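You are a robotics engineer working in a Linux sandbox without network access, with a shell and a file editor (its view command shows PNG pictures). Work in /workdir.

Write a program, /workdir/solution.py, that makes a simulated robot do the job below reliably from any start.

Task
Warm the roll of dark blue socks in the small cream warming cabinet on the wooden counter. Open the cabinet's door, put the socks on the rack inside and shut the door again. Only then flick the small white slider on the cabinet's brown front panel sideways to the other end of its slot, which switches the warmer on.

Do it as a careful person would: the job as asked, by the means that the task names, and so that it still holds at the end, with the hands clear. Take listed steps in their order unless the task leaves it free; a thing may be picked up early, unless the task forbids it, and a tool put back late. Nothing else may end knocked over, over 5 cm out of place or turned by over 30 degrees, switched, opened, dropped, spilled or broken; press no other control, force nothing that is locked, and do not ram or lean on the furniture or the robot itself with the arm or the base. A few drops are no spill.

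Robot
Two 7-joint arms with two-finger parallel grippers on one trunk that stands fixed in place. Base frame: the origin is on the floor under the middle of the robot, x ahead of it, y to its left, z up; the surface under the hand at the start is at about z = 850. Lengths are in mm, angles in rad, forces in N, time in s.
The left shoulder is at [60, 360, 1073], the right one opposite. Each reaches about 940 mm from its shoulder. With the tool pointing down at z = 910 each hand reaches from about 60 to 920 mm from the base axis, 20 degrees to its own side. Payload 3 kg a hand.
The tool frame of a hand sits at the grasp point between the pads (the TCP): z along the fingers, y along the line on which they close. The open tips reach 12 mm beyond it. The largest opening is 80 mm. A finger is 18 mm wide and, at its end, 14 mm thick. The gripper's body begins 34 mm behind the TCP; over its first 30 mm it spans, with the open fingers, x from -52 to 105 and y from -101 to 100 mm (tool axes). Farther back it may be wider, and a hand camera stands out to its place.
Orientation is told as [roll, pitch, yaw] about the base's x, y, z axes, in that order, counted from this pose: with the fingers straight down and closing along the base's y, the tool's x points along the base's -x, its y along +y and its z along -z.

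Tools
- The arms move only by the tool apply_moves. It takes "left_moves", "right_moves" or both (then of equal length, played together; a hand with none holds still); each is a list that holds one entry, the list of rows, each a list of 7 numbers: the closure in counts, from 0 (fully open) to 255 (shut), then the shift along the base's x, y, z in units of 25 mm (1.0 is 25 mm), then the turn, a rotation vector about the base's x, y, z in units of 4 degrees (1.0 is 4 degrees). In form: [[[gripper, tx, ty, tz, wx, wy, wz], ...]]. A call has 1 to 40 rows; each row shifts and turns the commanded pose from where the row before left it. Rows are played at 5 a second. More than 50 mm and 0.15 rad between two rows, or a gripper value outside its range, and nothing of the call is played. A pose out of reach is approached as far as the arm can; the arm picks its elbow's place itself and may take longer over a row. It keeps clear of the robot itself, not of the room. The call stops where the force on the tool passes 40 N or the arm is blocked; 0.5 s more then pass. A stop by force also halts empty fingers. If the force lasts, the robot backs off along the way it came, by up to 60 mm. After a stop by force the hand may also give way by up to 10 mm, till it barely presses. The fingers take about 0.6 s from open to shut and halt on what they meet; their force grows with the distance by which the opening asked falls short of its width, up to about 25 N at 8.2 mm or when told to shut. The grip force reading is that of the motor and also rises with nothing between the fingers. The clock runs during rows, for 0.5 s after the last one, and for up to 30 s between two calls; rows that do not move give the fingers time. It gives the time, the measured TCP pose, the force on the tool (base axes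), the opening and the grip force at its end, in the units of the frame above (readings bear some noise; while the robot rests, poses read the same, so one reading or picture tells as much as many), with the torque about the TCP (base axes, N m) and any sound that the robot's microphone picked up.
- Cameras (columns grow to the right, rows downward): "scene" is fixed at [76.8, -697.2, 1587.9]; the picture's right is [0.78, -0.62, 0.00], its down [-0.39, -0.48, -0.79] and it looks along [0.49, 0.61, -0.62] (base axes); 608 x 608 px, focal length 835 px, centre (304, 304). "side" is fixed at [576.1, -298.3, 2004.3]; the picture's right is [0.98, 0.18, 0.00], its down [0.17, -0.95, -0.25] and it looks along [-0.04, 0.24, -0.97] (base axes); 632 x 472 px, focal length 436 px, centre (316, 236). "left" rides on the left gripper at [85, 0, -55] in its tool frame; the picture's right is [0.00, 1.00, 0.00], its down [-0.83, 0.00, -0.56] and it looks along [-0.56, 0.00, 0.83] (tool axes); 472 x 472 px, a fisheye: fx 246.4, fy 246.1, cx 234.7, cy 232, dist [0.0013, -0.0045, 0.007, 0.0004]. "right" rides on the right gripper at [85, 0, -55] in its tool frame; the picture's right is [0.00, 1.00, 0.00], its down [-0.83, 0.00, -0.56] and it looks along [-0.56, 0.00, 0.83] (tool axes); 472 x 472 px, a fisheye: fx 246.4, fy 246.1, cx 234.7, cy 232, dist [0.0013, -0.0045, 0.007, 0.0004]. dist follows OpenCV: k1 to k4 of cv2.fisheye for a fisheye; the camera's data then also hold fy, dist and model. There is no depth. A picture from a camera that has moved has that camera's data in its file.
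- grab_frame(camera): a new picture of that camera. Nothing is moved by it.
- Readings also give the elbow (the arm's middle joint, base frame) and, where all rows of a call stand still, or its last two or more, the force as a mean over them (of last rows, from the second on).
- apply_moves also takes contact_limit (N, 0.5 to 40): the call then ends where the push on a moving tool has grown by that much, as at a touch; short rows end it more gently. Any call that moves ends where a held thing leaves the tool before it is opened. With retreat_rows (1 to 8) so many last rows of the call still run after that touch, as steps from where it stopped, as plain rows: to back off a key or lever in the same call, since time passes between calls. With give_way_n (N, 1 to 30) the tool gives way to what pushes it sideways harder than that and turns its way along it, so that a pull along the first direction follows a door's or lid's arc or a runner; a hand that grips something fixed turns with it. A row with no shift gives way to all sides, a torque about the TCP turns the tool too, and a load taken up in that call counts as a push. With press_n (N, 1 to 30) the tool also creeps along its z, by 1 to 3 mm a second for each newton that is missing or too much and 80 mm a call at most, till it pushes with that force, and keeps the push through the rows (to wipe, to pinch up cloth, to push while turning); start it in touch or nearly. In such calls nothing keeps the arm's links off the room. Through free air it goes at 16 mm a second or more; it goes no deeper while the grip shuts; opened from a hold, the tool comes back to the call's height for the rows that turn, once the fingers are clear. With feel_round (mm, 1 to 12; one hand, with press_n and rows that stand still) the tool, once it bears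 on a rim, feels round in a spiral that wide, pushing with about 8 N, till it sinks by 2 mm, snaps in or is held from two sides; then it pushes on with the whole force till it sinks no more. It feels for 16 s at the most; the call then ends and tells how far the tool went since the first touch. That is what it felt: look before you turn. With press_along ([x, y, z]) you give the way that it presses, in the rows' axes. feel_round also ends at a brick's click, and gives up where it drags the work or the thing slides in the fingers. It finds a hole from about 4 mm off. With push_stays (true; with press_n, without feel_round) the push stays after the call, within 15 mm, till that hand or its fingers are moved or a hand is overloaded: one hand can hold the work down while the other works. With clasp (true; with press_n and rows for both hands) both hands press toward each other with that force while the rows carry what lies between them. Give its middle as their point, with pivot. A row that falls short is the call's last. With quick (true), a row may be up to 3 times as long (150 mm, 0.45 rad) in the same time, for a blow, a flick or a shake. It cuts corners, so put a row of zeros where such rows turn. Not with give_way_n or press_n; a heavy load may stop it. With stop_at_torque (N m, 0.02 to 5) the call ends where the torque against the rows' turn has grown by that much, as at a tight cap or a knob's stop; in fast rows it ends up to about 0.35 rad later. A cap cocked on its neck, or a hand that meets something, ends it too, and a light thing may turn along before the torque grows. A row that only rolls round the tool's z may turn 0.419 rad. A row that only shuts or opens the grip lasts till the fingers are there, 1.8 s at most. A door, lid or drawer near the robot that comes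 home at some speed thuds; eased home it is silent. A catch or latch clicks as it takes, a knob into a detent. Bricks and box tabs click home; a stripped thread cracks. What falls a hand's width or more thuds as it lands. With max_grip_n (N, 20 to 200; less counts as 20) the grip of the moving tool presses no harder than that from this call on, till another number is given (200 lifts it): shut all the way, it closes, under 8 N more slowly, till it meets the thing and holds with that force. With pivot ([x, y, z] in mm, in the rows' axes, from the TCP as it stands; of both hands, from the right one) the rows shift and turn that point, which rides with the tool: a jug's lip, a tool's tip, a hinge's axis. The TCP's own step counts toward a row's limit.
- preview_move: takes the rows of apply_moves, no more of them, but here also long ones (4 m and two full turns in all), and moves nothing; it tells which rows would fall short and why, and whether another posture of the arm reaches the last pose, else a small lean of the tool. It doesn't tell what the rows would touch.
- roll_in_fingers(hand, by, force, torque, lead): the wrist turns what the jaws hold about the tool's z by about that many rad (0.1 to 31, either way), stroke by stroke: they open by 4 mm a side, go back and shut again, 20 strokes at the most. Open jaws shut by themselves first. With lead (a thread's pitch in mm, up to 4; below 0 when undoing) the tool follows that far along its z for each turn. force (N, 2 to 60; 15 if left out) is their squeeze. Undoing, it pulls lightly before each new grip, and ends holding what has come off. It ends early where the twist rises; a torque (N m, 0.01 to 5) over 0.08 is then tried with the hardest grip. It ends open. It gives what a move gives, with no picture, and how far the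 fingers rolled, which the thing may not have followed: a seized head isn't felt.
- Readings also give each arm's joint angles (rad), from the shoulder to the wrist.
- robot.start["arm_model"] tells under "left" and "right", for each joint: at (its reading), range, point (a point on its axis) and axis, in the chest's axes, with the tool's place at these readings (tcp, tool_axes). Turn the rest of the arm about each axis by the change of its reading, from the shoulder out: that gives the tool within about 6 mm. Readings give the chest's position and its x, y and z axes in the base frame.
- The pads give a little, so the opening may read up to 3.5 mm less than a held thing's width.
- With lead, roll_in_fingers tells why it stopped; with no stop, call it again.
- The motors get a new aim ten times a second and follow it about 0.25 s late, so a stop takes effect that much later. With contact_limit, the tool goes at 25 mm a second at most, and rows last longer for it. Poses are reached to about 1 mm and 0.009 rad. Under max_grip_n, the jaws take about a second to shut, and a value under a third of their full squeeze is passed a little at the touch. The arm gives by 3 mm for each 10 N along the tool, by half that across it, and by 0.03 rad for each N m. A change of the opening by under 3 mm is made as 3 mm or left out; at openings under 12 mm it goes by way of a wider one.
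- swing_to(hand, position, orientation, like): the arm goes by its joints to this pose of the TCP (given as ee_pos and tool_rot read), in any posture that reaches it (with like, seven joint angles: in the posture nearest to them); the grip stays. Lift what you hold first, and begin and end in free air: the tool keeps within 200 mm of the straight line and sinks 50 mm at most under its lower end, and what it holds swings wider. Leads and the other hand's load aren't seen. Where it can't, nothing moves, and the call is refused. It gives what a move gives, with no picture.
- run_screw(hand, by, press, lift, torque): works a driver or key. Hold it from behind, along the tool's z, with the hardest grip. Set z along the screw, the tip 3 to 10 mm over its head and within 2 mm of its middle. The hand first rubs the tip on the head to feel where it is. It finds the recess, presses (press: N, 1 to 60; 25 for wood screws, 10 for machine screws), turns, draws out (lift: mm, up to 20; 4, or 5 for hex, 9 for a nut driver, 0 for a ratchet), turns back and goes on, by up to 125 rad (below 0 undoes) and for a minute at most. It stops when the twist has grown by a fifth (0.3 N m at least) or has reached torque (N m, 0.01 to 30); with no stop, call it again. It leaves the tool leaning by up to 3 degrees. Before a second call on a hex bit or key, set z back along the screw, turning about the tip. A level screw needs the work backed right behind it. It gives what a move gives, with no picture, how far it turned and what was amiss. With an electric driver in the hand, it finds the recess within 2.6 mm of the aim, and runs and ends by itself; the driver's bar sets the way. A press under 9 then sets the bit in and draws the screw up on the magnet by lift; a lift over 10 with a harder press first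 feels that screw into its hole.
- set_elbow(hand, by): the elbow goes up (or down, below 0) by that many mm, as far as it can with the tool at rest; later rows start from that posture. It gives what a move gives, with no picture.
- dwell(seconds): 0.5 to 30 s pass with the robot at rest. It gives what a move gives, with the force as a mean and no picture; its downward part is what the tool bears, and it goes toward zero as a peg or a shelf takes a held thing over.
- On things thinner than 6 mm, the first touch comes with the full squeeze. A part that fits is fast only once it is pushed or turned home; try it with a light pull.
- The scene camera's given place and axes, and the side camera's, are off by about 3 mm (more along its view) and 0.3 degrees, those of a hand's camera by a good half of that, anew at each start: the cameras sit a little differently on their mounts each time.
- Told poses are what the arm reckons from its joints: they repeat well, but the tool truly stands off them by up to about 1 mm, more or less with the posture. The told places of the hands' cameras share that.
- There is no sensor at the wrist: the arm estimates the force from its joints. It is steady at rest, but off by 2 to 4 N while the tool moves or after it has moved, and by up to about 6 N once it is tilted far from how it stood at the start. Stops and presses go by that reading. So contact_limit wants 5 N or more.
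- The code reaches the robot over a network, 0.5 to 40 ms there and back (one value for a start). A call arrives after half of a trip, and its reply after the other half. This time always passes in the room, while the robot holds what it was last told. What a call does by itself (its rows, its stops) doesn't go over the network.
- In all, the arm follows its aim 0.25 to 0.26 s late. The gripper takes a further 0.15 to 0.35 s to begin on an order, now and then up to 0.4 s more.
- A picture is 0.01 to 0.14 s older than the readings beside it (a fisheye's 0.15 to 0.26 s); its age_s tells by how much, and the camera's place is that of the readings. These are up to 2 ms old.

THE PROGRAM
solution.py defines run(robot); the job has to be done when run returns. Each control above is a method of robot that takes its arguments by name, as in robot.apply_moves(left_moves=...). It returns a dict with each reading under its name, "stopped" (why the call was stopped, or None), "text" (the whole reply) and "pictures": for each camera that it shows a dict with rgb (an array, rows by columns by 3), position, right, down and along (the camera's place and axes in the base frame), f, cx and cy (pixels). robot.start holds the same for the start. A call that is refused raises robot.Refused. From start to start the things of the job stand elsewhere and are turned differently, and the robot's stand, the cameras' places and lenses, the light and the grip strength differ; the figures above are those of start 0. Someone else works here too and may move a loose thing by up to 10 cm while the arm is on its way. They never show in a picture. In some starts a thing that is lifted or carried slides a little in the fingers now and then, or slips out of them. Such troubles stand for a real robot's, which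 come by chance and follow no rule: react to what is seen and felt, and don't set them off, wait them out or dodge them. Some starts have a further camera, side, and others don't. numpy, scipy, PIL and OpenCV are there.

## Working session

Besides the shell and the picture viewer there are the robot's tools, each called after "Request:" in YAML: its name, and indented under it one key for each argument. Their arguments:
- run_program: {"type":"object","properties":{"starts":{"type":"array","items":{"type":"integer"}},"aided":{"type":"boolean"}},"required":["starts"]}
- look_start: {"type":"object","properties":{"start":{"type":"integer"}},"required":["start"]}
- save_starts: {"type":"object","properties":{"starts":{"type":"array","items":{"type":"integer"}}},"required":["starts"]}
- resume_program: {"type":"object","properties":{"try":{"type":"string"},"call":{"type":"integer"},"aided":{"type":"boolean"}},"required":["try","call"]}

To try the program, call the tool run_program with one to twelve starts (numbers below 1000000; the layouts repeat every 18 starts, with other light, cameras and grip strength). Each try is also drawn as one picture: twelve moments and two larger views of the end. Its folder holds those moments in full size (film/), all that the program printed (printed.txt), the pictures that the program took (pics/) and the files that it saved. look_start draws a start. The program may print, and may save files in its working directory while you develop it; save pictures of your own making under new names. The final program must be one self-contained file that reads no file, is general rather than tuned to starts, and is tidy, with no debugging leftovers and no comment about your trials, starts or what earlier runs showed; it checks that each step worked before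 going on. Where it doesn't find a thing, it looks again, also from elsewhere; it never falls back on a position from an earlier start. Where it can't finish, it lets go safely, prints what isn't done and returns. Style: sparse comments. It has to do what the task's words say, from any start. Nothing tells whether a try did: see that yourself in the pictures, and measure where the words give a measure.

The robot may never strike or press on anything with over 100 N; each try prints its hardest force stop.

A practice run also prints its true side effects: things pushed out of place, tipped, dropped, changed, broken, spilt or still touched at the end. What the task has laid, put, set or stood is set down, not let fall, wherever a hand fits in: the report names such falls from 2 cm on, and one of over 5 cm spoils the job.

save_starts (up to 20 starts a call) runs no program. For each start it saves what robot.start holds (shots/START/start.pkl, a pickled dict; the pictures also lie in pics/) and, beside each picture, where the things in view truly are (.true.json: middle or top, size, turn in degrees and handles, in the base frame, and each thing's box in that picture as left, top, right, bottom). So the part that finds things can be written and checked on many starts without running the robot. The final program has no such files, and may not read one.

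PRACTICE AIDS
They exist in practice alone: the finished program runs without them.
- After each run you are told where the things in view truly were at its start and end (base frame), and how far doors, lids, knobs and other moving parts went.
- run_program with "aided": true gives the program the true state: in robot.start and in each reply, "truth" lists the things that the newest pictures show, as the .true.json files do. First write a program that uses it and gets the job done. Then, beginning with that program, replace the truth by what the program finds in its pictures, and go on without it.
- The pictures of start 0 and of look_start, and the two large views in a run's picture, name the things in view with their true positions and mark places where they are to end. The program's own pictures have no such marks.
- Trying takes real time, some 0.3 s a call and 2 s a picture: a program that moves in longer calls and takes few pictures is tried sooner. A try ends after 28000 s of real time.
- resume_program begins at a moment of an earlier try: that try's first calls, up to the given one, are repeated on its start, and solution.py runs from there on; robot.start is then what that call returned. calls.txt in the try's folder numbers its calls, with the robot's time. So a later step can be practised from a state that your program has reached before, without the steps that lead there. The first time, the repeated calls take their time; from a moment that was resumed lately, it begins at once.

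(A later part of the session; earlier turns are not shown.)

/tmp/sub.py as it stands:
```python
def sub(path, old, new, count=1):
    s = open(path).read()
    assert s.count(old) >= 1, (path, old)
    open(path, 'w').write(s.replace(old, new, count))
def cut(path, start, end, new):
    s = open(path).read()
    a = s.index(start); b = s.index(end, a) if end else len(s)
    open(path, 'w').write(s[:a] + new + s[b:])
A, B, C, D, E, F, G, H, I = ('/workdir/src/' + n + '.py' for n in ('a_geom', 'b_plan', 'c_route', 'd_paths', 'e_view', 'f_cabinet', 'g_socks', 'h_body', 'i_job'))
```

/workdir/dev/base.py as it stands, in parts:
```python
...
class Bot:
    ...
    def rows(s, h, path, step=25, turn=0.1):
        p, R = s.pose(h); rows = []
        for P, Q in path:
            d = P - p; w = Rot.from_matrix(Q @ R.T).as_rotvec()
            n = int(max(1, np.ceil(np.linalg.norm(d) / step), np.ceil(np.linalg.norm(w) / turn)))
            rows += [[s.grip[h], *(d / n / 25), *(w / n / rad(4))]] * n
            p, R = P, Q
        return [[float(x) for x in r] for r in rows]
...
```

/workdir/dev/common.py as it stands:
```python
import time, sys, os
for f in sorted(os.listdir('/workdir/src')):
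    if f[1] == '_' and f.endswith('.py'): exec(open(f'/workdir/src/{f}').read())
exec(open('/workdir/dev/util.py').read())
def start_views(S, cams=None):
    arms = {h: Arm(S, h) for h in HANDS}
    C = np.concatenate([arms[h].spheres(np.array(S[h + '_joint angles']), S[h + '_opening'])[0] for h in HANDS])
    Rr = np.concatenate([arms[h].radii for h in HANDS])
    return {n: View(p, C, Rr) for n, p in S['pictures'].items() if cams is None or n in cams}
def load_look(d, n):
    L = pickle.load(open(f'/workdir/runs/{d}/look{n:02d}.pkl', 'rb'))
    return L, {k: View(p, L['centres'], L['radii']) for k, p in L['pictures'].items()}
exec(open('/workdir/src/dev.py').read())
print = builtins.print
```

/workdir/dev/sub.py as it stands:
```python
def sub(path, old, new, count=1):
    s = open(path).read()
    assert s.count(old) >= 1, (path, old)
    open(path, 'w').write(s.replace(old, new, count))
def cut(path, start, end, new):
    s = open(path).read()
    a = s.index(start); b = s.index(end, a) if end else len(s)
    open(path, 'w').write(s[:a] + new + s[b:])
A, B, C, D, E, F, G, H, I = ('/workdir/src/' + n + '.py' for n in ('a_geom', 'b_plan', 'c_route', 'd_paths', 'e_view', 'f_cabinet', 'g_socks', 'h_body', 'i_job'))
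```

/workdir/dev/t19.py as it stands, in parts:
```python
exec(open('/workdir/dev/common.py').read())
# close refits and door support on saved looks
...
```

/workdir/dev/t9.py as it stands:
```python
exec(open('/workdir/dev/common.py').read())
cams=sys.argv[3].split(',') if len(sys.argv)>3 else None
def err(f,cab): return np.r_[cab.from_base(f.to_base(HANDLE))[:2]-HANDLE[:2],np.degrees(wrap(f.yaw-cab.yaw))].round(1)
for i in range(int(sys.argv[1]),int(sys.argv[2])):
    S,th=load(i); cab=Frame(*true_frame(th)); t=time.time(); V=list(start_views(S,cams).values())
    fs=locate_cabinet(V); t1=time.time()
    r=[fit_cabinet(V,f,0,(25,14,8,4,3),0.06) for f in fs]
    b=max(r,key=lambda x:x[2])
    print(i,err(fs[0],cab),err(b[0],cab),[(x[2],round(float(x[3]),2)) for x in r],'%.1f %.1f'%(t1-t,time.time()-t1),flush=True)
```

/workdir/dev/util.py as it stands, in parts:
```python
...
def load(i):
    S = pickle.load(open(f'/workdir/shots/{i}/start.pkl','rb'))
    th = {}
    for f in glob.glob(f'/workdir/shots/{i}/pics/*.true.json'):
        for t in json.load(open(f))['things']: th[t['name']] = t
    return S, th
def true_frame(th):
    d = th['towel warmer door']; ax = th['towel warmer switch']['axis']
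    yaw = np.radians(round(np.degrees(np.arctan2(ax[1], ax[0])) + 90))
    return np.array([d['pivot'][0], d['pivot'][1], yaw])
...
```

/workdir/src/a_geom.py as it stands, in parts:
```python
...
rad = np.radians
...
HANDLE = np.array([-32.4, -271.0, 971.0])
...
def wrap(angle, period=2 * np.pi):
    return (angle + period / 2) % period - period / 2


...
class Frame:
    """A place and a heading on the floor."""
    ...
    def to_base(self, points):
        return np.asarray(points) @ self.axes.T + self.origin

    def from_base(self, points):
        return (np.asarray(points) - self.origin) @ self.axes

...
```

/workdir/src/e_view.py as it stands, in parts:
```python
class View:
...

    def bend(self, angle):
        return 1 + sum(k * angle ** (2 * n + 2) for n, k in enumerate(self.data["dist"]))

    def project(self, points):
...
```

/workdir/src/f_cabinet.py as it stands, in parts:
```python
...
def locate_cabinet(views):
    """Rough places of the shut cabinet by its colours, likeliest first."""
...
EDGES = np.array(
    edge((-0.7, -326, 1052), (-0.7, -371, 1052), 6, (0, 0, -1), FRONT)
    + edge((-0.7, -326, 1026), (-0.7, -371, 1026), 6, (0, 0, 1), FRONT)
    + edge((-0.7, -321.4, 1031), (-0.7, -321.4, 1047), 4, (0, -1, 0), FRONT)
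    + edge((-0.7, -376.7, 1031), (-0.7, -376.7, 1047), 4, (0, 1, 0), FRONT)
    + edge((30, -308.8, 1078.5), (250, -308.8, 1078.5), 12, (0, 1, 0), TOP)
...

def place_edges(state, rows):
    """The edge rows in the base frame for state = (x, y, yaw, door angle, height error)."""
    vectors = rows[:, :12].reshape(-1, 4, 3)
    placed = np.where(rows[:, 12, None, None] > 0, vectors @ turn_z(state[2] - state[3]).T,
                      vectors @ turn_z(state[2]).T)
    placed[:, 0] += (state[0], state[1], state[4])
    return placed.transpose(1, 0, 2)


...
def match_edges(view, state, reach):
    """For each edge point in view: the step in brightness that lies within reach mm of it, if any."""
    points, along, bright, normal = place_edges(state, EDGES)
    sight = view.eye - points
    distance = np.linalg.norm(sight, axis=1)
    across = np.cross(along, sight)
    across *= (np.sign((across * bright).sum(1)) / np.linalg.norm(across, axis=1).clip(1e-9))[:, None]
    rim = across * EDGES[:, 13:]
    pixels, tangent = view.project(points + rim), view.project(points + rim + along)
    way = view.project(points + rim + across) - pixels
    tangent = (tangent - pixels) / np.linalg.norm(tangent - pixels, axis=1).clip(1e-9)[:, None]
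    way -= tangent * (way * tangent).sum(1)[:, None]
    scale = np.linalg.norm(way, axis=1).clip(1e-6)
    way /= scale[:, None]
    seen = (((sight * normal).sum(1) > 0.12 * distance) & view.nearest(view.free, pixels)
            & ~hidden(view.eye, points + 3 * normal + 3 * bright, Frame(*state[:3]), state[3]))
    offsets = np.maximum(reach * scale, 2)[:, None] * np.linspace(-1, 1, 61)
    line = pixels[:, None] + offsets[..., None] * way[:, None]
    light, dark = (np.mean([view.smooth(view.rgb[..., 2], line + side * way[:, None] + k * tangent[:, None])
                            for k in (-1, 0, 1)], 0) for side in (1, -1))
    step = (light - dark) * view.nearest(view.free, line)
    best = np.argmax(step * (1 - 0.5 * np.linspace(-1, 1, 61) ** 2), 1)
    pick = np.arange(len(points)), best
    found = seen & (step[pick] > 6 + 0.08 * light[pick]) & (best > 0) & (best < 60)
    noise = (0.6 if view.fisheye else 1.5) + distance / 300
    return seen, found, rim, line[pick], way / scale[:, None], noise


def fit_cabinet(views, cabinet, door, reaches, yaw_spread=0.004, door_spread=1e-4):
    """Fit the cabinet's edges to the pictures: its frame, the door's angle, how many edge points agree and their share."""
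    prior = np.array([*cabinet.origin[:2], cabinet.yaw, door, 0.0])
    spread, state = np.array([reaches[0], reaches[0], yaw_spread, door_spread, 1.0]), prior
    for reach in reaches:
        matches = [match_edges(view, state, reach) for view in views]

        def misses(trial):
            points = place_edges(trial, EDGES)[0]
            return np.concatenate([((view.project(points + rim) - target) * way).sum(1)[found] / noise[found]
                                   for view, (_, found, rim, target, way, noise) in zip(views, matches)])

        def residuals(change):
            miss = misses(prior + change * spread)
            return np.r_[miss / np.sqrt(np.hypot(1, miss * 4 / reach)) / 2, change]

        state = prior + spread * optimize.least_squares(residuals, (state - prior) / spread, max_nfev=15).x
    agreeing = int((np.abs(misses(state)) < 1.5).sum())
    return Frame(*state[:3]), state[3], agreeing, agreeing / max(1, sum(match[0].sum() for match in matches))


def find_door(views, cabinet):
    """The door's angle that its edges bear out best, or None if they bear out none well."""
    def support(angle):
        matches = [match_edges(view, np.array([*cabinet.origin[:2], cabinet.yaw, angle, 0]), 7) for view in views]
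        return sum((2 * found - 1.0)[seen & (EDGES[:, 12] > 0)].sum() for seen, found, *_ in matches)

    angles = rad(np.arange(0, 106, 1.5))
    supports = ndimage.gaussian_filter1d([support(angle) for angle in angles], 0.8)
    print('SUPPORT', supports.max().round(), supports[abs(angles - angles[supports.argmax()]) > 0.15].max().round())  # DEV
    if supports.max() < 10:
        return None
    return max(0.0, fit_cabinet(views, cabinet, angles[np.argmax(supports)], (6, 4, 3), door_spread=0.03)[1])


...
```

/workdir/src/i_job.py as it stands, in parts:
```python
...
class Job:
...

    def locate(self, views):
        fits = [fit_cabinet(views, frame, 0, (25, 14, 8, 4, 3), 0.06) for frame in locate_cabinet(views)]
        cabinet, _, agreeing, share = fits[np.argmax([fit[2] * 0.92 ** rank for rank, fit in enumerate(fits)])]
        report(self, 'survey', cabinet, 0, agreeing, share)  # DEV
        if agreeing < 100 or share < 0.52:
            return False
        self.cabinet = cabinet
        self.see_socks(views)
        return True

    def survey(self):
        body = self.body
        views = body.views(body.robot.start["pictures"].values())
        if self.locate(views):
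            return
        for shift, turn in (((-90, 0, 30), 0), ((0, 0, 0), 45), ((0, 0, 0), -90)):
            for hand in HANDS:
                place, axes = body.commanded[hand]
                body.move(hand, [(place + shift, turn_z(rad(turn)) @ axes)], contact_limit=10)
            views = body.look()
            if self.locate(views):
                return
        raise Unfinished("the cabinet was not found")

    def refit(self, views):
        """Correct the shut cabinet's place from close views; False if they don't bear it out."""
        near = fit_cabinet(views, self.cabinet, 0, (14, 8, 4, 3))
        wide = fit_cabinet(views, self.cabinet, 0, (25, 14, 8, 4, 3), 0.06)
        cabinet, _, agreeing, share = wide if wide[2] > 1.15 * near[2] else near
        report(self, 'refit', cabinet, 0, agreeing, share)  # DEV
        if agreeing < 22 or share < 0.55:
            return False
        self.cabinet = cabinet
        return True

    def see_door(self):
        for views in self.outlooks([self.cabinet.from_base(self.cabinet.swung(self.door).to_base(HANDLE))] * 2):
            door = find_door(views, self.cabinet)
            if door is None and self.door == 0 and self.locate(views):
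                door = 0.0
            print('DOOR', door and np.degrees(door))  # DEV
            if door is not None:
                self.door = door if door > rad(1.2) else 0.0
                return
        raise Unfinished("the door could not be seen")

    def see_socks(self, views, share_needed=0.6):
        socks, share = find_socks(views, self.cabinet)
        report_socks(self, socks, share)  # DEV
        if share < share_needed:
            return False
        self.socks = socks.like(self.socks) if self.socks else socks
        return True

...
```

View /workdir/pics/ov.png

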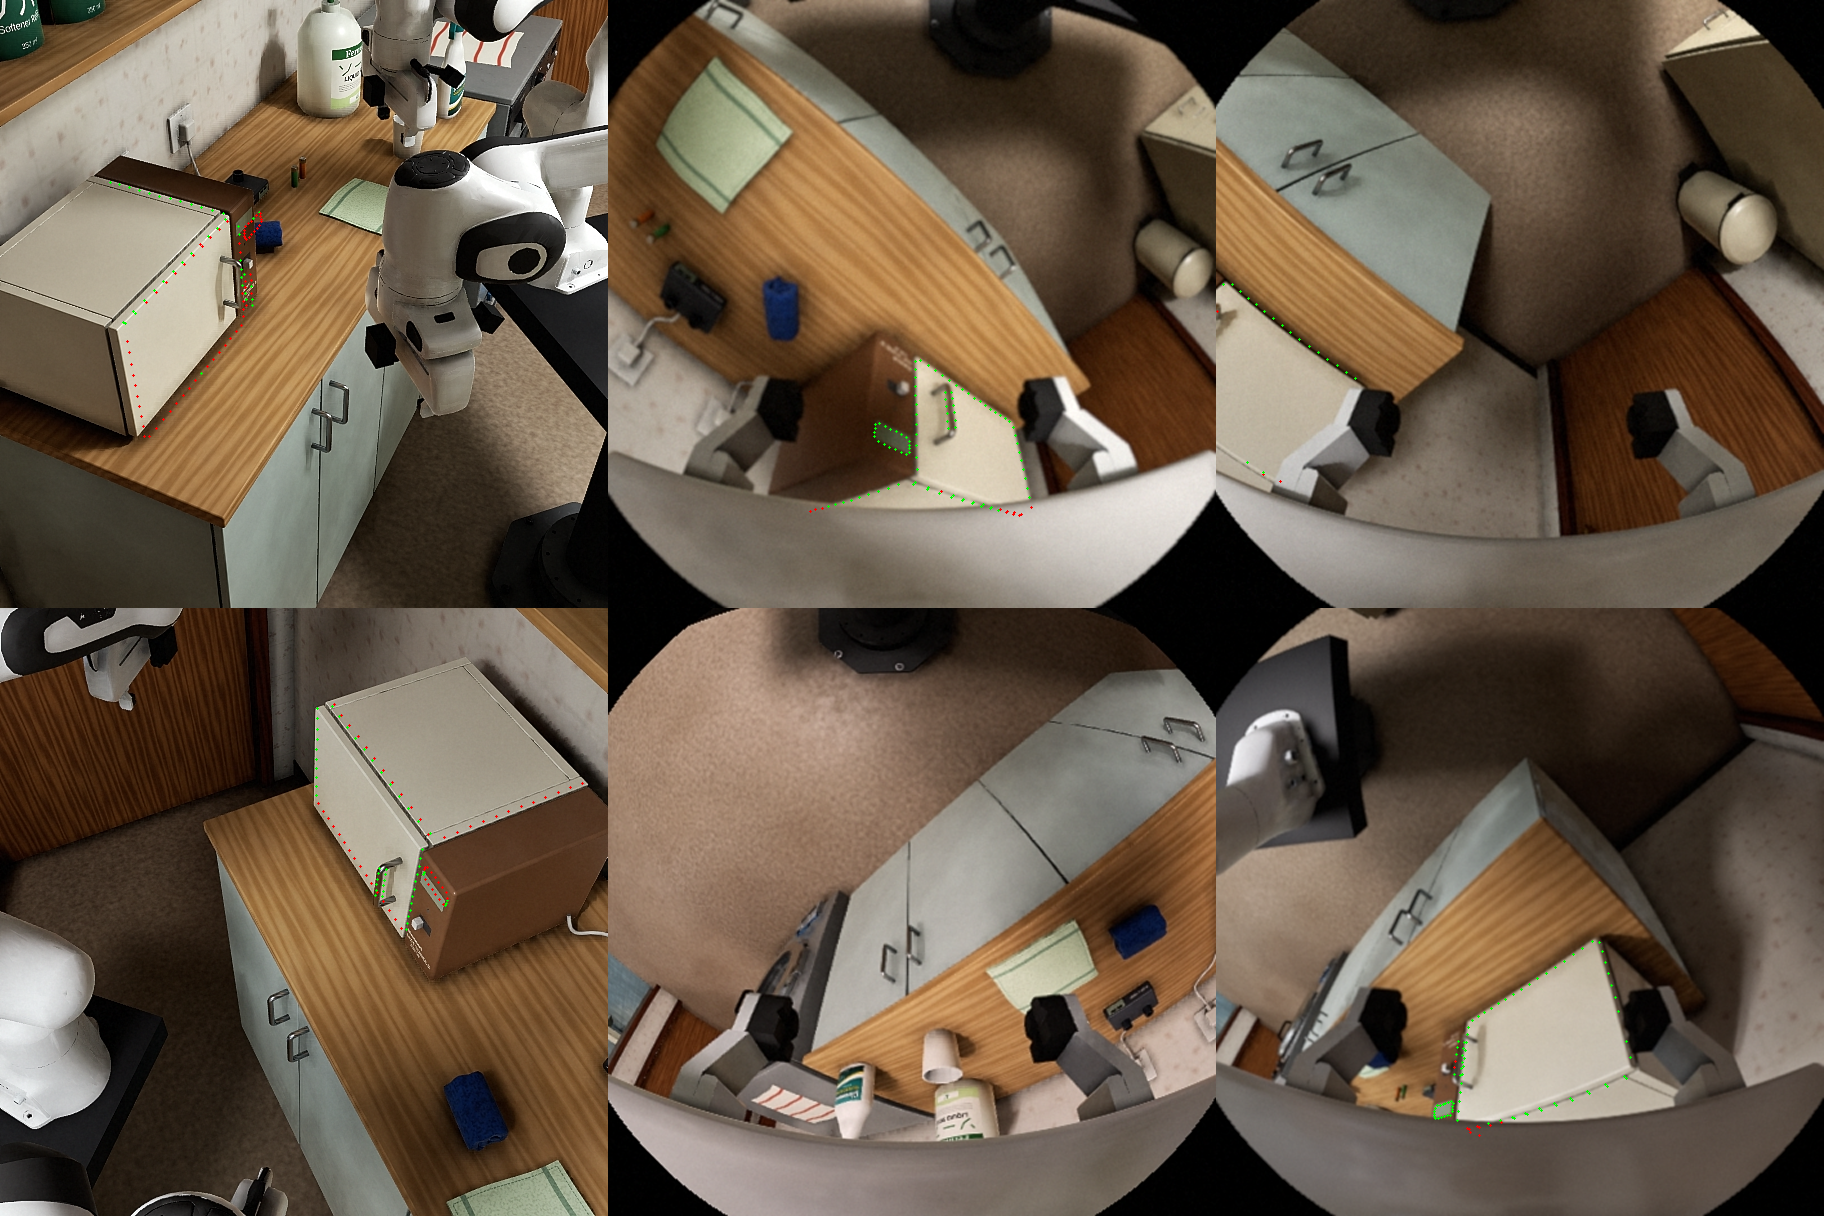

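```bash
cd /workdir; cp -r src /tmp/src_v11; cat > /tmp/p.py <<'E'
exec(open('/workdir/dev/sub.py').read())
sub(F,"""    noise = (0.6 if view.fisheye else 1.5) + distance / 300
""","""    noise = 0.8 + 0.7 * distance / view.data["f"]
""")
cut(F,"def fit_cabinet(","def find_door(",'''def fit_cabinet(views, cabinet, door, reaches, yaw_spread=0.004, door_spread=1e-4):
    """Fit the cabinet's edges to the pictures, each camera being a little off its given place.

    Gives the cabinet's frame, the door's angle, how many edge points agree, and their share.
    """
    prior = np.array([*cabinet.origin[:2], cabinet.yaw, door, 0.0])
    spread = np.array([reaches[0], reaches[0], yaw_spread, door_spread, 0.0])
    doubts = [view.doubt(cabinet.to_base(HANDLE)) for view in views]

    def states(change):
        shifts = [offset @ doubt for offset, doubt in zip(change[5:].reshape(-1, 3), doubts)]
        return [prior + spread * change[:5] + (x, y, 0, 0, z) for x, y, z in shifts]

    def misses(change):
        return np.concatenate([((view.project(place_edges(state)[0] + rim) - target) * way).sum(1)[found] / noise[found]
                               for view, state, (_, found, rim, target, way, noise)
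                               in zip(views, states(change), matches)])

    def residuals(change):
        miss = misses(change)
        return np.r_[miss / np.sqrt(np.hypot(1, miss * 4 / reach)) / 2, change]

    best = np.zeros(5 + 3 * len(views))
    for reach in reaches:
        matches = [match_edges(view, state, reach) for view, state in zip(views, states(best))]
        best = optimize.least_squares(residuals, best, max_nfev=8, ftol=1e-3).x
    agreeing, (x, y, yaw, door, _) = int((np.abs(misses(best)) < 1.5).sum()), prior + spread * best[:5]
    return Frame(x, y, yaw), door, agreeing, agreeing / max(1, sum(match[0].sum() for match in matches))


''')
sub(F,'''def place_edges(state, rows):
    """The edge rows in the base frame for state = (x, y, yaw, door angle, height error)."""
    vectors = rows[:, :12].reshape(-1, 4, 3)
    placed = np.where(rows[:, 12, None, None] > 0,''','''def place_edges(state):
    """The edges' vectors in the base frame for state = (x, y, yaw, door angle, height error)."""
    vectors = EDGES[:, :12].reshape(-1, 4, 3)
    placed = np.where(EDGES[:, 12, None, None] > 0,''')
sub(F,"place_edges(state, EDGES)","place_edges(state)")
sub(E,'''    def bend(self, angle):''','''    def doubt(self, point):
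        """How far the camera's mounting may shift the point, as a vector along each of the camera's axes."""
        across = np.hypot(3, rad(0.3) * np.linalg.norm(point - self.eye))
        return (0.55 if self.fisheye else 1) * np.array([[across], [across], [6]]) * self.axes

    def bend(self, angle):''')
E
python3 /tmp/p.py; export OMP_NUM_THREADS=1; (python3 dev/t9.py 0 54 scene,left,right > /tmp/a.txt &  python3 dev/t9.py 0 54 > /tmp/b.txt; wait); paste -d'\n' /tmp/a.txt /tmp/b.txt | cut -c1-170
```

```text
0 [-1.  6.  0.] [-0.4  3.5  0. ] [(211, 0.91), (211, 0.91), (211, 0.91)] 1.9 0.6
0 [-1.  5.  0.] [-0.6  3.2  0. ] [(303, 0.93), (303, 0.93), (158, 0.49)] 2.5 1.1
1 [11.   8.7 -1. ] [2.4 1.1 0.3] [(188, 0.97), (188, 0.97), (170, 0.88)] 1.4 0.4
1 [10.2  9.4 -1. ] [2.2 1.8 0.3] [(258, 0.97), (258, 0.97), (258, 0.97)] 2.3 1.0
2 [ 0.3  1.  -1. ] [-0.5 -0.2  0. ] [(268, 0.96), (268, 0.96), (233, 0.96)] 1.5 0.6
2 [ 1.1  1.7 -1. ] [-0.2 -0.1  0. ] [(346, 0.96), (335, 0.97), (99, 0.29)] 2.3 1.0
3 [ 5.3 13.1 -2. ] [1.2 2.4 0.1] [(255, 0.95), (255, 0.95), (255, 0.95)] 1.8 0.6
3 [0. 6. 0.] [1.1 2.6 0.1] [(357, 0.95), (357, 0.95), (357, 0.95)] 1.6 0.5
4 [10.3  0.5  1. ] [ 0.1 -1.  -0.1] [(222, 0.97), (222, 0.97), (53, 0.32)] 1.8 0.8
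4 [10.3  0.5  1. ] [ 0.1 -0.8  0. ] [(290, 0.97), (327, 0.97), (326, 0.97)] 1.6 0.5
5 [5. 0. 0.] [-0.6 -2.8 -0.2] [(212, 0.95), (212, 0.95), (213, 0.96)] 1.8 0.7
5 [ -7.4 -34.7  -4. ] [-3.3 -8.6 -0.4] [(204, 0.65), (178, 0.57), (68, 0.24)] 1.7 0.8
6 [ 5. -6.  0.] [ 2.1 -0.3  0. ] [(212, 0.97), (212, 0.97), (212, 0.97)] 1.8 0.7
6 [ 5. -6.  0.] [ 1.6 -0.2  0. ] [(244, 0.96), (244, 0.96), (244, 0.96)] 1.6 0.6
7 [0. 6. 0.] [-0.1  1.  -0. ] [(251, 0.96), (250, 0.95), (206, 0.78)] 1.8 0.8
7 [-1. 11.  0.] [-0.3  1.  -0. ] [(282, 0.95), (282, 0.95), (57, 0.2)] 1.8 1.1
8 [ 6. -7.  0.] [-1.1  0.2  0. ] [(259, 0.98), (259, 0.98), (258, 0.98)] 1.7 0.4
8 [ 6. -7.  0.] [-0.8  0.3  0. ] [(361, 0.98), (361, 0.98), (361, 0.98)] 1.9 0.5
9 [-1.  0.  0.] [0.3 2.7 0.1] [(265, 0.97), (264, 0.97), (265, 0.97)] 1.6 0.6
9 [-1.  0.  0.] [0.  2.7 0.2] [(367, 0.97), (367, 0.97), (367, 0.97)] 1.4 0.6
10 [-1.  5.  0.] [-2.  -0.8  0.1] [(243, 0.98), (250, 0.98), (250, 0.98)] 1.4 0.3
10 [-0.7  7.1 -2. ] [-2.  -0.5  0. ] [(345, 0.97), (345, 0.97), (343, 0.97)] 1.4 0.5
11 [-1.7  7.1 -2. ] [-0.4 -0.6 -0.2] [(220, 0.96), (220, 0.96), (220, 0.96)] 1.3 0.6
11 [-1. -1.  0.] [-0.4 -0.5 -0. ] [(320, 0.96), (320, 0.96), (231, 0.74)] 1.4 0.6
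12 [28.6  8.3 -4. ] [ 0.2 -0.6  0. ] [(264, 0.97), (264, 0.97), (264, 0.97)] 1.4 0.4
12 [28.6  8.3 -4. ] [ 0.3 -0.8 -0. ] [(298, 0.97), (298, 0.97), (298, 0.97)] 1.3 0.6
13 [ 6.   8.5 -3. ] [ 1.3 -0.4 -0.1] [(177, 0.99), (177, 0.99), (177, 0.99)] 1.3 0.4
13 [-1.8  7.3 -1. ] [ 0.8  0.1 -0.1] [(276, 0.97), (276, 0.97), (99, 0.36)] 1.9 1.0
14 [12. -7.  0.] [ 2.3  0.3 -0.2] [(182, 0.82), (189, 0.88), (57, 0.25)] 1.2 0.5
14 [18.8 -8.1  2. ] [ 1.9 -0.  -0.1] [(217, 0.89), (96, 0.33), (34, 0.15)] 2.0 1.1
15 [-1. -7.  0.] [-0.6 -0.1  0.1] [(244, 0.97), (244, 0.97), (13, 0.08)] 1.1 0.6
15 [-1. -7.  0.] [-0.7 -0.4  0. ] [(276, 0.97), (276, 0.97), (18, 0.09)] 2.1 0.9
16 [0. 6. 0.] [ 0.4 -0.8 -0.1] [(243, 0.99), (245, 0.99), (243, 0.99)] 1.1 0.5
16 [6. 6. 0.] [ 0.6 -0.6 -0.1] [(275, 0.98), (277, 0.98), (277, 0.98)] 2.0 0.9
17 [11.7 -0.9  1. ] [-0.9 -0.5  0.1] [(191, 0.94), (84, 0.43), (89, 0.45)] 1.6 0.5
17 [32.9 -3.3 -1. ] [23.2 -8.   0.9] [(108, 0.33), (85, 0.29), (92, 0.36)] 2.0 1.1
18 [6. 5. 0.] [-2.1 -2.5 -0.1] [(244, 0.91), (245, 0.91), (243, 0.91)] 1.3 0.6
18 [6. 5. 0.] [-1.8 -2.5 -0. ] [(342, 0.91), (342, 0.91), (341, 0.91)] 1.7 0.9
19 [ 6.7 -4.4  1. ] [ 1.3 -1.9 -0.1] [(209, 0.96), (209, 0.96), (138, 0.52)] 1.2 0.4
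19 [15.2 -4.4  1. ] [ 1.8 -1.5 -0.1] [(313, 0.97), (334, 0.97), (225, 0.67)] 2.1 0.9
20 [-6.7 -7.5 -1. ] [-1.5 -0.2 -0.2] [(239, 0.97), (239, 0.97), (239, 0.97)] 1.6 0.6
20 [-4.6  6.4 -3. ] [-0.4  0.1 -0.2] [(340, 0.96), (339, 0.96), (341, 0.97)] 1.6 0.8
21 [-1. -2.  0.] [-0.1 -1.   0.1] [(182, 0.97), (165, 0.98), (27, 0.15)] 1.6 0.7
21 [-1. -2.  0.] [-0.6 -0.7 -0.1] [(264, 0.97), (257, 0.97), (67, 0.28)] 2.1 0.8
22 [ 29.5 -10.8   5. ] [ 8.7 -8.   3.5] [(89, 0.64), (77, 0.43), (10, 0.06)] 1.1 0.4
22 [ 30.2 -10.1   5. ] [ 5.3 -5.5  2.5] [(131, 0.63), (50, 0.23), (10, 0.05)] 2.3 1.0
23 [ 0. -1.  0.] [ 0.3 -0.2 -0.2] [(223, 0.93), (223, 0.93), (176, 0.83)] 1.3 0.5
23 [5. 5. 0.] [ 0.  -0.4 -0.1] [(324, 0.93), (323, 0.93), (179, 0.5)] 2.3 1.0
24 [-1. -7.  0.] [-1.  -2.1 -0.1] [(203, 0.9), (205, 0.91), (185, 0.76)] 1.7 0.6
24 [ 5.3  1.1 -2. ] [-0.8 -1.6 -0.1] [(238, 0.91), (239, 0.91), (61, 0.24)] 2.2 1.0
25 [ 0. -1.  0.] [-0.8 -1.4 -0.2] [(254, 0.95), (254, 0.95), (227, 0.85)] 1.3 0.6
25 [ 18.8 -14.1   2. ] [-0.5 -1.4 -0.2] [(287, 0.94), (287, 0.94), (286, 0.94)] 2.1 0.9
26 [-7.  6.  0.] [-2.2 -0.4 -0. ] [(222, 0.94), (222, 0.94), (222, 0.94)] 1.8 0.7
26 [-1.  0.  0.] [-2.  0.  0.] [(317, 0.95), (307, 0.95), (99, 0.32)] 2.3 0.9
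27 [6. 0. 0.] [1.  1.1 0.1] [(256, 0.94), (256, 0.94), (256, 0.94)] 1.8 0.5
27 [6. 0. 0.] [1.  1.2 0. ] [(345, 0.94), (345, 0.94), (321, 0.94)] 2.1 0.9
28 [-1. -7.  0.] [-1.6 -1.2 -0.1] [(201, 0.96), (192, 0.97), (192, 0.97)] 1.8 0.6
28 [ 0. -6.  0.] [-1.7 -1.   0. ] [(226, 0.97), (226, 0.97), (226, 0.97)] 2.3 1.0
29 [-1.  0.  0.] [-0.8 -1.  -0.2] [(174, 0.94), (174, 0.94), (174, 0.94)] 1.8 0.6
29 [-1.  6.  0.] [-0.9 -0.5 -0.2] [(272, 0.94), (270, 0.94), (271, 0.94)] 2.4 0.9
30 [ 4.3 -4.9 -2. ] [-1.7 -0.8 -0. ] [(187, 0.9), (187, 0.9), (94, 0.47)] 1.7 0.7
30 [-1. -6.  0.] [-1.5 -0.5 -0. ] [(254, 0.92), (254, 0.92), (254, 0.92)] 2.3 1.0
31 [-6.   2.1 -3. ] [-2.2 -1.8  0. ] [(136, 0.97), (136, 0.97), (136, 0.97)] 1.8 0.6
31 [20.9 -7.2  1. ] [-1.2 -1.8 -0. ] [(239, 0.97), (238, 0.97), (68, 0.25)] 2.3 1.0
32 [-7. -1.  0.] [-3.3 -1.2 -0.1] [(234, 0.89), (235, 0.9), (234, 0.89)] 1.8 0.8
32 [-1.7  1.1 -2. ] [-3.4 -0.9 -0.1] [(293, 0.92), (294, 0.92), (292, 0.91)] 2.2 1.0
33 [ 5.3  7.1 -2. ] [0.6 0.4 0. ] [(148, 0.99), (148, 0.99), (148, 0.99)] 1.9 0.6
33 [6. 5. 0.] [0.1 0.1 0. ] [(214, 0.99), (214, 0.99), (232, 0.99)] 2.1 0.8
34 [6. 6. 0.] [-0.6  0.3  0. ] [(265, 0.96), (265, 0.96), (266, 0.97)] 1.7 0.6
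34 [6. 6. 0.] [-0.4  0.5 -0. ] [(371, 0.97), (371, 0.97), (371, 0.97)] 2.3 0.9
35 [ 1.8 -0.9  1. ] [-1.5 -2.6 -0.2] [(144, 0.95), (144, 0.95), (64, 0.33)] 1.8 0.7
35 [ 1.8 -0.9  1. ] [-1.3 -2.3 -0.1] [(249, 0.97), (249, 0.97), (249, 0.97)] 2.4 0.9
36 [-1. -7.  0.] [-1.8 -2.  -0.1] [(242, 0.96), (242, 0.96), (242, 0.96)] 1.8 0.6
36 [-1. -7.  0.] [-1.8 -1.9 -0.1] [(348, 0.97), (348, 0.97), (348, 0.97)] 2.3 0.9
37 [ 2.5 -0.2  1. ] [ 3.2  0.3 -0.3] [(224, 0.97), (224, 0.97), (76, 0.43)] 1.8 0.6
37 [ 2.5 -0.2  1. ] [ 3.3  0.7 -0.1] [(324, 0.96), (324, 0.96), (115, 0.36)] 2.3 1.0
38 [-2.5 -3.7  1. ] [ 2.1  1.2 -0.2] [(264, 0.96), (264, 0.96), (266, 0.97)] 1.8 0.7
38 [ 1.1  0.3 -1. ] [ 2.2  1.2 -0. ] [(368, 0.97), (368, 0.97), (368, 0.97)] 2.4 1.0
39 [-1. 11.  0.] [0.1 1.5 0. ] [(228, 0.98), (229, 0.98), (228, 0.98)] 1.8 0.7
39 [5. 6. 0.] [ 0.3  1.3 -0.1] [(330, 0.97), (330, 0.97), (331, 0.97)] 2.4 1.0
40 [ -2.5 -10.4  -1. ] [-1.7 -1.  -0.2] [(167, 0.99), (110, 0.54), (41, 0.21)] 1.8 0.8
40 [11.  -7.2  1. ] [-1.1 -0.6 -0.2] [(271, 0.99), (271, 0.99), (89, 0.29)] 2.3 1.0
41 [-1.  6.  0.] [-1.2 -0.4 -0.1] [(232, 0.98), (232, 0.98), (232, 0.98)] 1.8 0.6
41 [-0.7  6.1 -2. ] [-0.8 -0.9 -0.2] [(301, 0.98), (301, 0.98), (324, 0.98)] 2.2 0.8
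42 [0. 0. 0.] [0.6 2.7 0.1] [(219, 1.0), (218, 0.99), (219, 1.0)] 1.4 0.4
42 [ 6. -1.  0.] [0.  2.3 0.1] [(249, 1.0), (249, 1.0), (122, 0.48)] 2.2 0.8
43 [-1.7  0.1 -2. ] [-2.4 -2.5 -0. ] [(191, 0.92), (191, 0.92), (86, 0.41)] 1.5 0.7
43 [-0.7  0.1 -2. ] [-2.1 -2.1 -0.1] [(294, 0.94), (294, 0.94), (294, 0.94)] 2.3 0.8
44 [-1.  0.  0.] [-2.9  0.8 -0.3] [(218, 0.98), (218, 0.98), (202, 0.91)] 1.8 0.7
44 [-1.  0.  0.] [-2.2  0.7 -0.2] [(323, 0.98), (323, 0.98), (323, 0.98)] 2.2 1.0
45 [-1.7  6.1 -2. ] [-0.6 -1.8 -0. ] [(241, 0.96), (241, 0.96), (241, 0.96)] 1.9 0.6
45 [-1.  5.  0.] [-0.7 -1.8  0. ] [(340, 0.95), (339, 0.95), (340, 0.95)] 2.4 0.9
46 [-2.4  8.3 -4. ] [ 1.7 -0.2 -0.2] [(211, 0.93), (211, 0.93), (56, 0.25)] 1.9 0.5
46 [-1.7 13.1 -2. ] [ 1.6 -0.  -0. ] [(310, 0.93), (310, 0.93), (310, 0.93)] 2.2 0.8
47 [-1.  6.  0.] [-1.8 -0.2 -0.1] [(219, 0.95), (219, 0.95), (219, 0.95)] 1.7 0.6
47 [-1.  6.  0.] [-1.8 -0.  -0.1] [(319, 0.95), (319, 0.95), (319, 0.95)] 2.0 0.9
48 [0. 6. 0.] [2.1 0.7 0.2] [(178, 0.91), (178, 0.91), (178, 0.91)] 1.6 0.5
48 [-1.  6.  0.] [2.  1.  0.1] [(240, 0.92), (262, 0.93), (262, 0.93)] 2.1 0.6
49 [-0.3 -3.   1. ] [-0.   0.5  0.2] [(150, 0.97), (161, 0.97), (45, 0.26)] 1.8 0.6
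49 [-0.3 -3.   1. ] [-0.2  0.7  0.2] [(262, 0.96), (251, 0.96), (261, 0.96)] 1.7 0.6
50 [12.8 -3.1  2. ] [-2.9 -0.  -0.1] [(216, 0.99), (176, 0.81), (216, 0.99)] 1.8 0.7
50 [0. 5. 0.] [-2.5  0.  -0.1] [(314, 0.98), (314, 0.98), (314, 0.98)] 2.1 0.9
51 [-1.7  6.1 -2. ] [-2.3 -0.6 -0.1] [(169, 0.86), (177, 0.87), (169, 0.85)] 1.8 0.7
51 [-1.7  6.1 -2. ] [-2.  -0.4 -0.1] [(201, 0.87), (200, 0.86), (188, 0.87)] 2.0 1.0
52 [ 6.8 -1.1  2. ] [-0.3 -0.2  0. ] [(252, 0.97), (252, 0.97), (252, 0.97)] 1.8 0.6
52 [ 5.8 -2.1  2. ] [-0.4 -0.4  0. ] [(284, 0.96), (284, 0.96), (157, 0.59)] 2.3 1.1
53 [ 1.8  9.4 -1. ] [ 1.4 -0.8  0. ] [(210, 0.96), (210, 0.96), (210, 0.96)] 1.8 0.6
53 [ 1.8  9.4 -1. ] [ 1.3 -0.6  0.1] [(306, 0.97), (282, 0.97), (282, 0.97)] 2.1 0.7
```

```bash
cd /workdir; cat > /tmp/p.py <<'E'
exec(open('/workdir/dev/sub.py').read())
cut(F,"def fit_cabinet(","def find_door(",'''def fit_cabinet(views, cabinet, door, reaches, yaw_spread=0.004, door_spread=1e-4):
    """Fit the cabinet's edges to the pictures, each camera being a little off its given place.

    Gives the cabinet's frame, the door's angle, how many edge points agree, and their share.
    """
    prior = np.array([*cabinet.origin[:2], cabinet.yaw, door])
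    spread = np.array([reaches[0], reaches[0], yaw_spread, door_spread])
    doubts = [view.doubt(cabinet.to_base(HANDLE)) for view in views]

    def states(change):
        shifts = [offset @ doubt for offset, doubt in zip(change[4:].reshape(-1, 3), doubts)]
        return [np.r_[prior + spread * change[:4] + (x, y, 0, 0), z] for x, y, z in shifts]

    def misses(change):
        return np.concatenate([(((view.project(place_edges(state)[0] + rim) - target) * way).sum(1) / noise)[found]
                               for view, state, (_, found, rim, target, way, noise)
                               in zip(views, states(change), matches)])

    def residuals(change):
        miss = misses(change)
        return np.r_[miss / np.sqrt(np.hypot(1, miss * 4 / reach)) / 2, change]

    best = np.zeros(4 + 3 * len(views))
    for reach in reaches:
        matches = [match_edges(view, state, reach) for view, state in zip(views, states(best))]
        best = optimize.least_squares(residuals, best, max_nfev=8, ftol=1e-3).x
    agreeing, (x, y, yaw, door) = int((np.abs(misses(best)) < 1.5).sum()), prior + spread * best[:4]
    return Frame(x, y, yaw), door, agreeing, agreeing / max(1, sum(match[0].sum() for match in matches))


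def find_cabinet(views, guesses, least):
    """The shut cabinet's frame, fitted from the guesses and from around them; None if too few edge points agree."""
    def best_fit(frames):
        return [fit_cabinet(views, frame, 0, (25, 14, 8, 4, 3), 0.06) for frame in frames]

    def merit(fit):
        return fit[2] * fit[3] ** 2

    fits = [fit_cabinet(views, guesses[0], 0, (14, 8, 4, 3))] if len(guesses) == 1 else best_fit(guesses)
    for _ in range(2):
        best, _, agreeing, share = max(fits, key=merit)
        if share < 0.85:
            fits += best_fit(Frame(*best.to_base((x, y, 0))[:2], best.yaw + turn) for x, y, turn in NUDGES)
    best, _, agreeing, share = max(fits, key=merit)
    report(None, 'fit%d' % len(fits), best, 0, agreeing, share)  # DEV
    return best if agreeing >= least and share >= 0.7 else None


NUDGES = ((0, 0, 0), (20, 0, 0), (-20, 0, 0), (0, 20, 0), (0, -20, 0), (-20, 0, 0.08), (20, 0, -0.08))


''')
cut(I,"    def locate(self, views):","    def survey(self):",'''    def locate(self, views):
        cabinet = find_cabinet(views, locate_cabinet(views), 80)
        if cabinet:
            self.cabinet = cabinet
            self.see_socks(views)
        return bool(cabinet)

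''')
cut(I,"    def refit(self, views):","    def see_door(self):",'''    def refit(self, views):
        """Correct the shut cabinet's place from new views; False if they don't bear it out."""
        cabinet = find_cabinet(views, [self.cabinet], 22)
        self.cabinet = cabinet or self.cabinet
        return bool(cabinet)

''')
E
python3 /tmp/p.py; cat > dev/t9.py <<'E'
exec(open('/workdir/dev/common.py').read())
cams=sys.argv[3].split(',') if len(sys.argv)>3 else None
def err(f,cab): return np.r_[cab.from_base(f.to_base(HANDLE))[:2]-HANDLE[:2],np.degrees(wrap(f.yaw-cab.yaw))].round(1)
def report(j,what,f,d,a,s): print(i,what,err(f,cab),a,round(s,2),'%.1f'%(time.time()-t),flush=True)
for i in range(int(sys.argv[1]),int(sys.argv[2])):
    S,th=load(i); cab=Frame(*true_frame(th)); t=time.time(); V=list(start_views(S,cams).values())
    find_cabinet(V,locate_cabinet(V),80)
E
export OMP_NUM_THREADS=1; (python3 dev/t9.py 0 54 scene,left,right > /tmp/a.txt &  python3 dev/t9.py 0 54 > /tmp/b.txt; wait); paste /tmp/a.txt /tmp/b.txt | cut -c1-170; cat dev/t19.py dev/t20.py
```

```text
0 fit3 [-0.4  3.5  0. ] 211 0.91 2.3	0 fit3 [-0.6  3.2  0. ] 303 0.93 3.4
1 fit3 [2.4 1.1 0.3] 188 0.97 2.4	1 fit3 [2.2 1.8 0.3] 258 0.97 3.0
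2 fit3 [-0.5 -0.2  0. ] 268 0.96 2.3	2 fit3 [-0.2 -0.1  0. ] 346 0.96 3.1
3 fit3 [1.2 2.4 0.1] 255 0.95 2.4	3 fit3 [1.1 2.6 0.1] 357 0.95 3.1
4 fit3 [ 0.1 -1.  -0.1] 222 0.97 2.6	4 fit3 [ 0.1 -0.8  0. ] 327 0.97 3.1
5 fit3 [-0.6 -2.8 -0.2] 213 0.96 2.8	5 fit10 [-1.  -2.7 -0.1] 245 0.95 5.5
6 fit3 [ 2.1 -0.3  0. ] 212 0.97 2.4	6 fit3 [ 1.6 -0.2  0. ] 244 0.96 2.5
7 fit3 [-0.1  1.  -0. ] 251 0.96 2.4	7 fit3 [-0.3  1.  -0. ] 282 0.95 2.4
8 fit3 [-1.1  0.2  0. ] 259 0.98 2.4	8 fit3 [-0.8  0.3  0. ] 361 0.98 2.8
9 fit3 [0.3 2.7 0.1] 265 0.97 2.3	9 fit3 [0.  2.7 0.2] 367 0.97 3.0
10 fit3 [-2.  -0.8  0.1] 250 0.98 2.0	10 fit3 [-2.  -0.5  0. ] 345 0.97 3.4
11 fit3 [-0.4 -0.6 -0.2] 220 0.96 2.4	11 fit3 [-0.4 -0.5 -0. ] 320 0.96 3.2
12 fit3 [ 0.2 -0.6  0. ] 264 0.97 2.5	12 fit3 [ 0.3 -0.8 -0. ] 298 0.97 2.6
13 fit3 [ 1.3 -0.4 -0.1] 177 0.99 2.4	13 fit3 [ 0.8  0.1 -0.1] 276 0.97 3.4
14 fit3 [ 2.3  0.3 -0.2] 189 0.88 2.6	14 fit3 [ 1.9 -0.  -0.1] 217 0.89 3.4
15 fit3 [-0.6 -0.1  0.1] 244 0.97 2.5	15 fit3 [-0.7 -0.4  0. ] 276 0.97 3.2
16 fit3 [ 0.4 -0.8 -0.1] 245 0.99 2.4	16 fit3 [ 0.6 -0.6 -0.1] 277 0.98 2.2
17 fit3 [-0.9 -0.5  0.1] 191 0.94 2.2	17 fit10 [-1.1 -0.7  0. ] 225 0.94 5.7
18 fit3 [-2.1 -2.5 -0.1] 245 0.91 2.5	18 fit3 [-1.8 -2.5 -0. ] 342 0.91 3.4
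19 fit3 [ 1.3 -1.9 -0.1] 209 0.96 2.3	19 fit3 [ 1.8 -1.5 -0.1] 334 0.97 3.2
20 fit3 [-1.5 -0.2 -0.2] 239 0.97 2.1	20 fit3 [-0.4  0.1 -0.2] 341 0.97 3.2
21 fit3 [-0.1 -1.   0.1] 182 0.97 2.8	21 fit3 [-0.6 -0.7 -0.1] 264 0.97 3.4
22 fit10 [-1.  -0.5  0.3] 178 0.97 3.9	22 fit10 [-0.9 -0.4  0.2] 209 0.97 5.8
23 fit3 [ 0.3 -0.2 -0.2] 223 0.93 2.3	23 fit3 [ 0.  -0.4 -0.1] 324 0.93 3.5
24 fit3 [-1.  -2.1 -0.1] 205 0.91 2.2	24 fit3 [-0.9 -1.7 -0. ] 238 0.91 3.3
25 fit3 [-0.8 -1.4 -0.2] 254 0.95 2.3	25 fit3 [-0.5 -1.4 -0.2] 287 0.94 2.9
26 fit3 [-2.2 -0.4 -0. ] 222 0.94 2.3	26 fit3 [-2.  0.  0.] 317 0.95 3.2
27 fit3 [1.  1.1 0.1] 256 0.94 2.3	27 fit3 [1.  1.2 0. ] 345 0.94 2.9
28 fit3 [-1.6 -1.2 -0.1] 201 0.96 1.6	28 fit3 [-1.7 -1.   0. ] 226 0.97 2.3
29 fit3 [-0.8 -1.  -0.2] 174 0.94 2.4	29 fit3 [-0.9 -0.5 -0.2] 272 0.94 3.1
30 fit3 [-1.7 -0.8 -0. ] 187 0.9 2.0	30 fit3 [-1.5 -0.5 -0. ] 254 0.92 3.1
31 fit3 [-2.2 -1.8  0. ] 136 0.97 1.6	31 fit3 [-1.2 -1.8 -0. ] 239 0.97 3.2
32 fit3 [-3.3 -1.2 -0.1] 235 0.9 1.8	32 fit3 [-3.4 -0.9 -0.1] 294 0.92 3.4
33 fit3 [0.6 0.4 0. ] 148 0.99 1.7	33 fit3 [0.1 0.1 0. ] 232 0.99 3.2
34 fit3 [-0.6  0.3  0. ] 266 0.97 2.2	34 fit3 [-0.4  0.5 -0. ] 371 0.97 3.2
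35 fit3 [-1.5 -2.6 -0.2] 144 0.95 2.4	35 fit3 [-1.3 -2.3 -0.1] 249 0.97 3.1
36 fit3 [-1.8 -2.  -0.1] 242 0.96 2.4	36 fit3 [-1.8 -1.9 -0.1] 348 0.97 3.1
37 fit3 [ 3.2  0.3 -0.3] 224 0.97 1.5	37 fit3 [ 3.3  0.7 -0.1] 324 0.96 3.1
38 fit3 [ 2.1  1.2 -0.2] 266 0.97 1.5	38 fit3 [ 2.2  1.2 -0. ] 368 0.97 3.0
39 fit3 [0.1 1.5 0. ] 229 0.98 2.2	39 fit3 [ 0.3  1.3 -0.1] 331 0.97 3.0
40 fit3 [-1.7 -1.  -0.2] 167 0.99 2.4	40 fit3 [-1.1 -0.6 -0.2] 271 0.99 3.0
41 fit3 [-1.2 -0.4 -0.1] 232 0.98 2.4	41 fit3 [-0.8 -0.9 -0.2] 324 0.98 2.9
42 fit3 [0.6 2.7 0.1] 219 1.0 2.4	42 fit3 [0.  2.3 0.1] 249 1.0 3.0
43 fit3 [-2.4 -2.5 -0. ] 191 0.92 2.1	43 fit3 [-2.1 -2.1 -0.1] 294 0.94 2.1
44 fit3 [-2.9  0.8 -0.3] 218 0.98 2.4	44 fit3 [-2.2  0.7 -0.2] 323 0.98 1.9
45 fit3 [-0.6 -1.8 -0. ] 241 0.96 1.8	45 fit3 [-0.7 -1.8  0. ] 340 0.95 2.2
46 fit3 [ 1.7 -0.2 -0.2] 211 0.93 2.5	46 fit3 [ 1.6 -0.  -0. ] 310 0.93 2.7
47 fit3 [-1.8 -0.2 -0.1] 219 0.95 2.3	47 fit3 [-1.8 -0.  -0.1] 319 0.95 2.8
48 fit3 [2.1 0.7 0.2] 178 0.91 2.4	48 fit3 [2.  1.  0.1] 262 0.93 2.7
49 fit3 [-0.   0.5  0.2] 161 0.97 2.5	49 fit3 [-0.2  0.7  0.2] 262 0.96 2.7
50 fit3 [-2.9 -0.  -0.1] 216 0.99 2.5	50 fit3 [-2.5  0.  -0.1] 314 0.98 2.8
51 fit3 [-2.3 -0.6 -0.1] 177 0.87 2.3	51 fit3 [-2.  -0.4 -0.1] 201 0.87 2.9
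52 fit3 [-0.3 -0.2  0. ] 252 0.97 2.2	52 fit3 [-0.4 -0.4  0. ] 284 0.96 3.2
53 fit3 [ 1.4 -0.8  0. ] 210 0.96 2.2	53 fit3 [ 1.3 -0.6  0.1] 306 0.97 3.0
exec(open('/workdir/dev/common.py').read())
# close refits and door support on saved looks
for d in sorted(os.listdir('/workdir/runs')):
    if d < sys.argv[1] or d[:3] == '009': continue
    for f in sorted(glob.glob(f'/workdir/runs/{d}/look*.pkl')):
        L = pickle.load(open(f, 'rb')); T = truth_frame(L['truth'])
        door = L['truth']['towel warmer door']['now']
        if len(L['pictures']) > 1 or door > 0.5: continue
        p = list(L['pictures'].values())[0]
        if np.linalg.norm(T.from_base(p['position']) - HANDLE) > 300: continue
        cab, _, n, sh = fit_cabinet([View(p, L['centres'], L['radii'])], Frame(*(T.origin[:2] + (3, -3)), T.yaw + 0.002), 0, (14, 8, 4, 3))
        print(d, f[-6:-4], n, round(sh, 2), (T.from_base(cab.to_base(HANDLE)) - HANDLE)[:2].round(1), round(np.degrees(cab.yaw - T.yaw), 2))
exec(open('/workdir/dev/common.py').read())
for d in sorted(os.listdir('/workdir/runs')):
    if d < sys.argv[1] or d[:3] == '009': continue
    last = None
    for f in sorted(glob.glob(f'/workdir/runs/{d}/look*.pkl')):
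        L = pickle.load(open(f, 'rb')); T = truth_frame(L['truth'])
        door = L['truth']['towel warmer door']['now']
        if len(L['pictures']) == 1 or door == last: continue
        last = door
        V = [View(p, L['centres'], L['radii']) for k, p in L['pictures'].items() if k != 'side']
        print(d, f[-6:-4], door, end=' ')
        a = find_door(V, Frame(*(T.origin[:2] + (1, -1)), T.yaw + 0.003)); print('   ->', a if a is None else round(np.degrees(a), 1))
```

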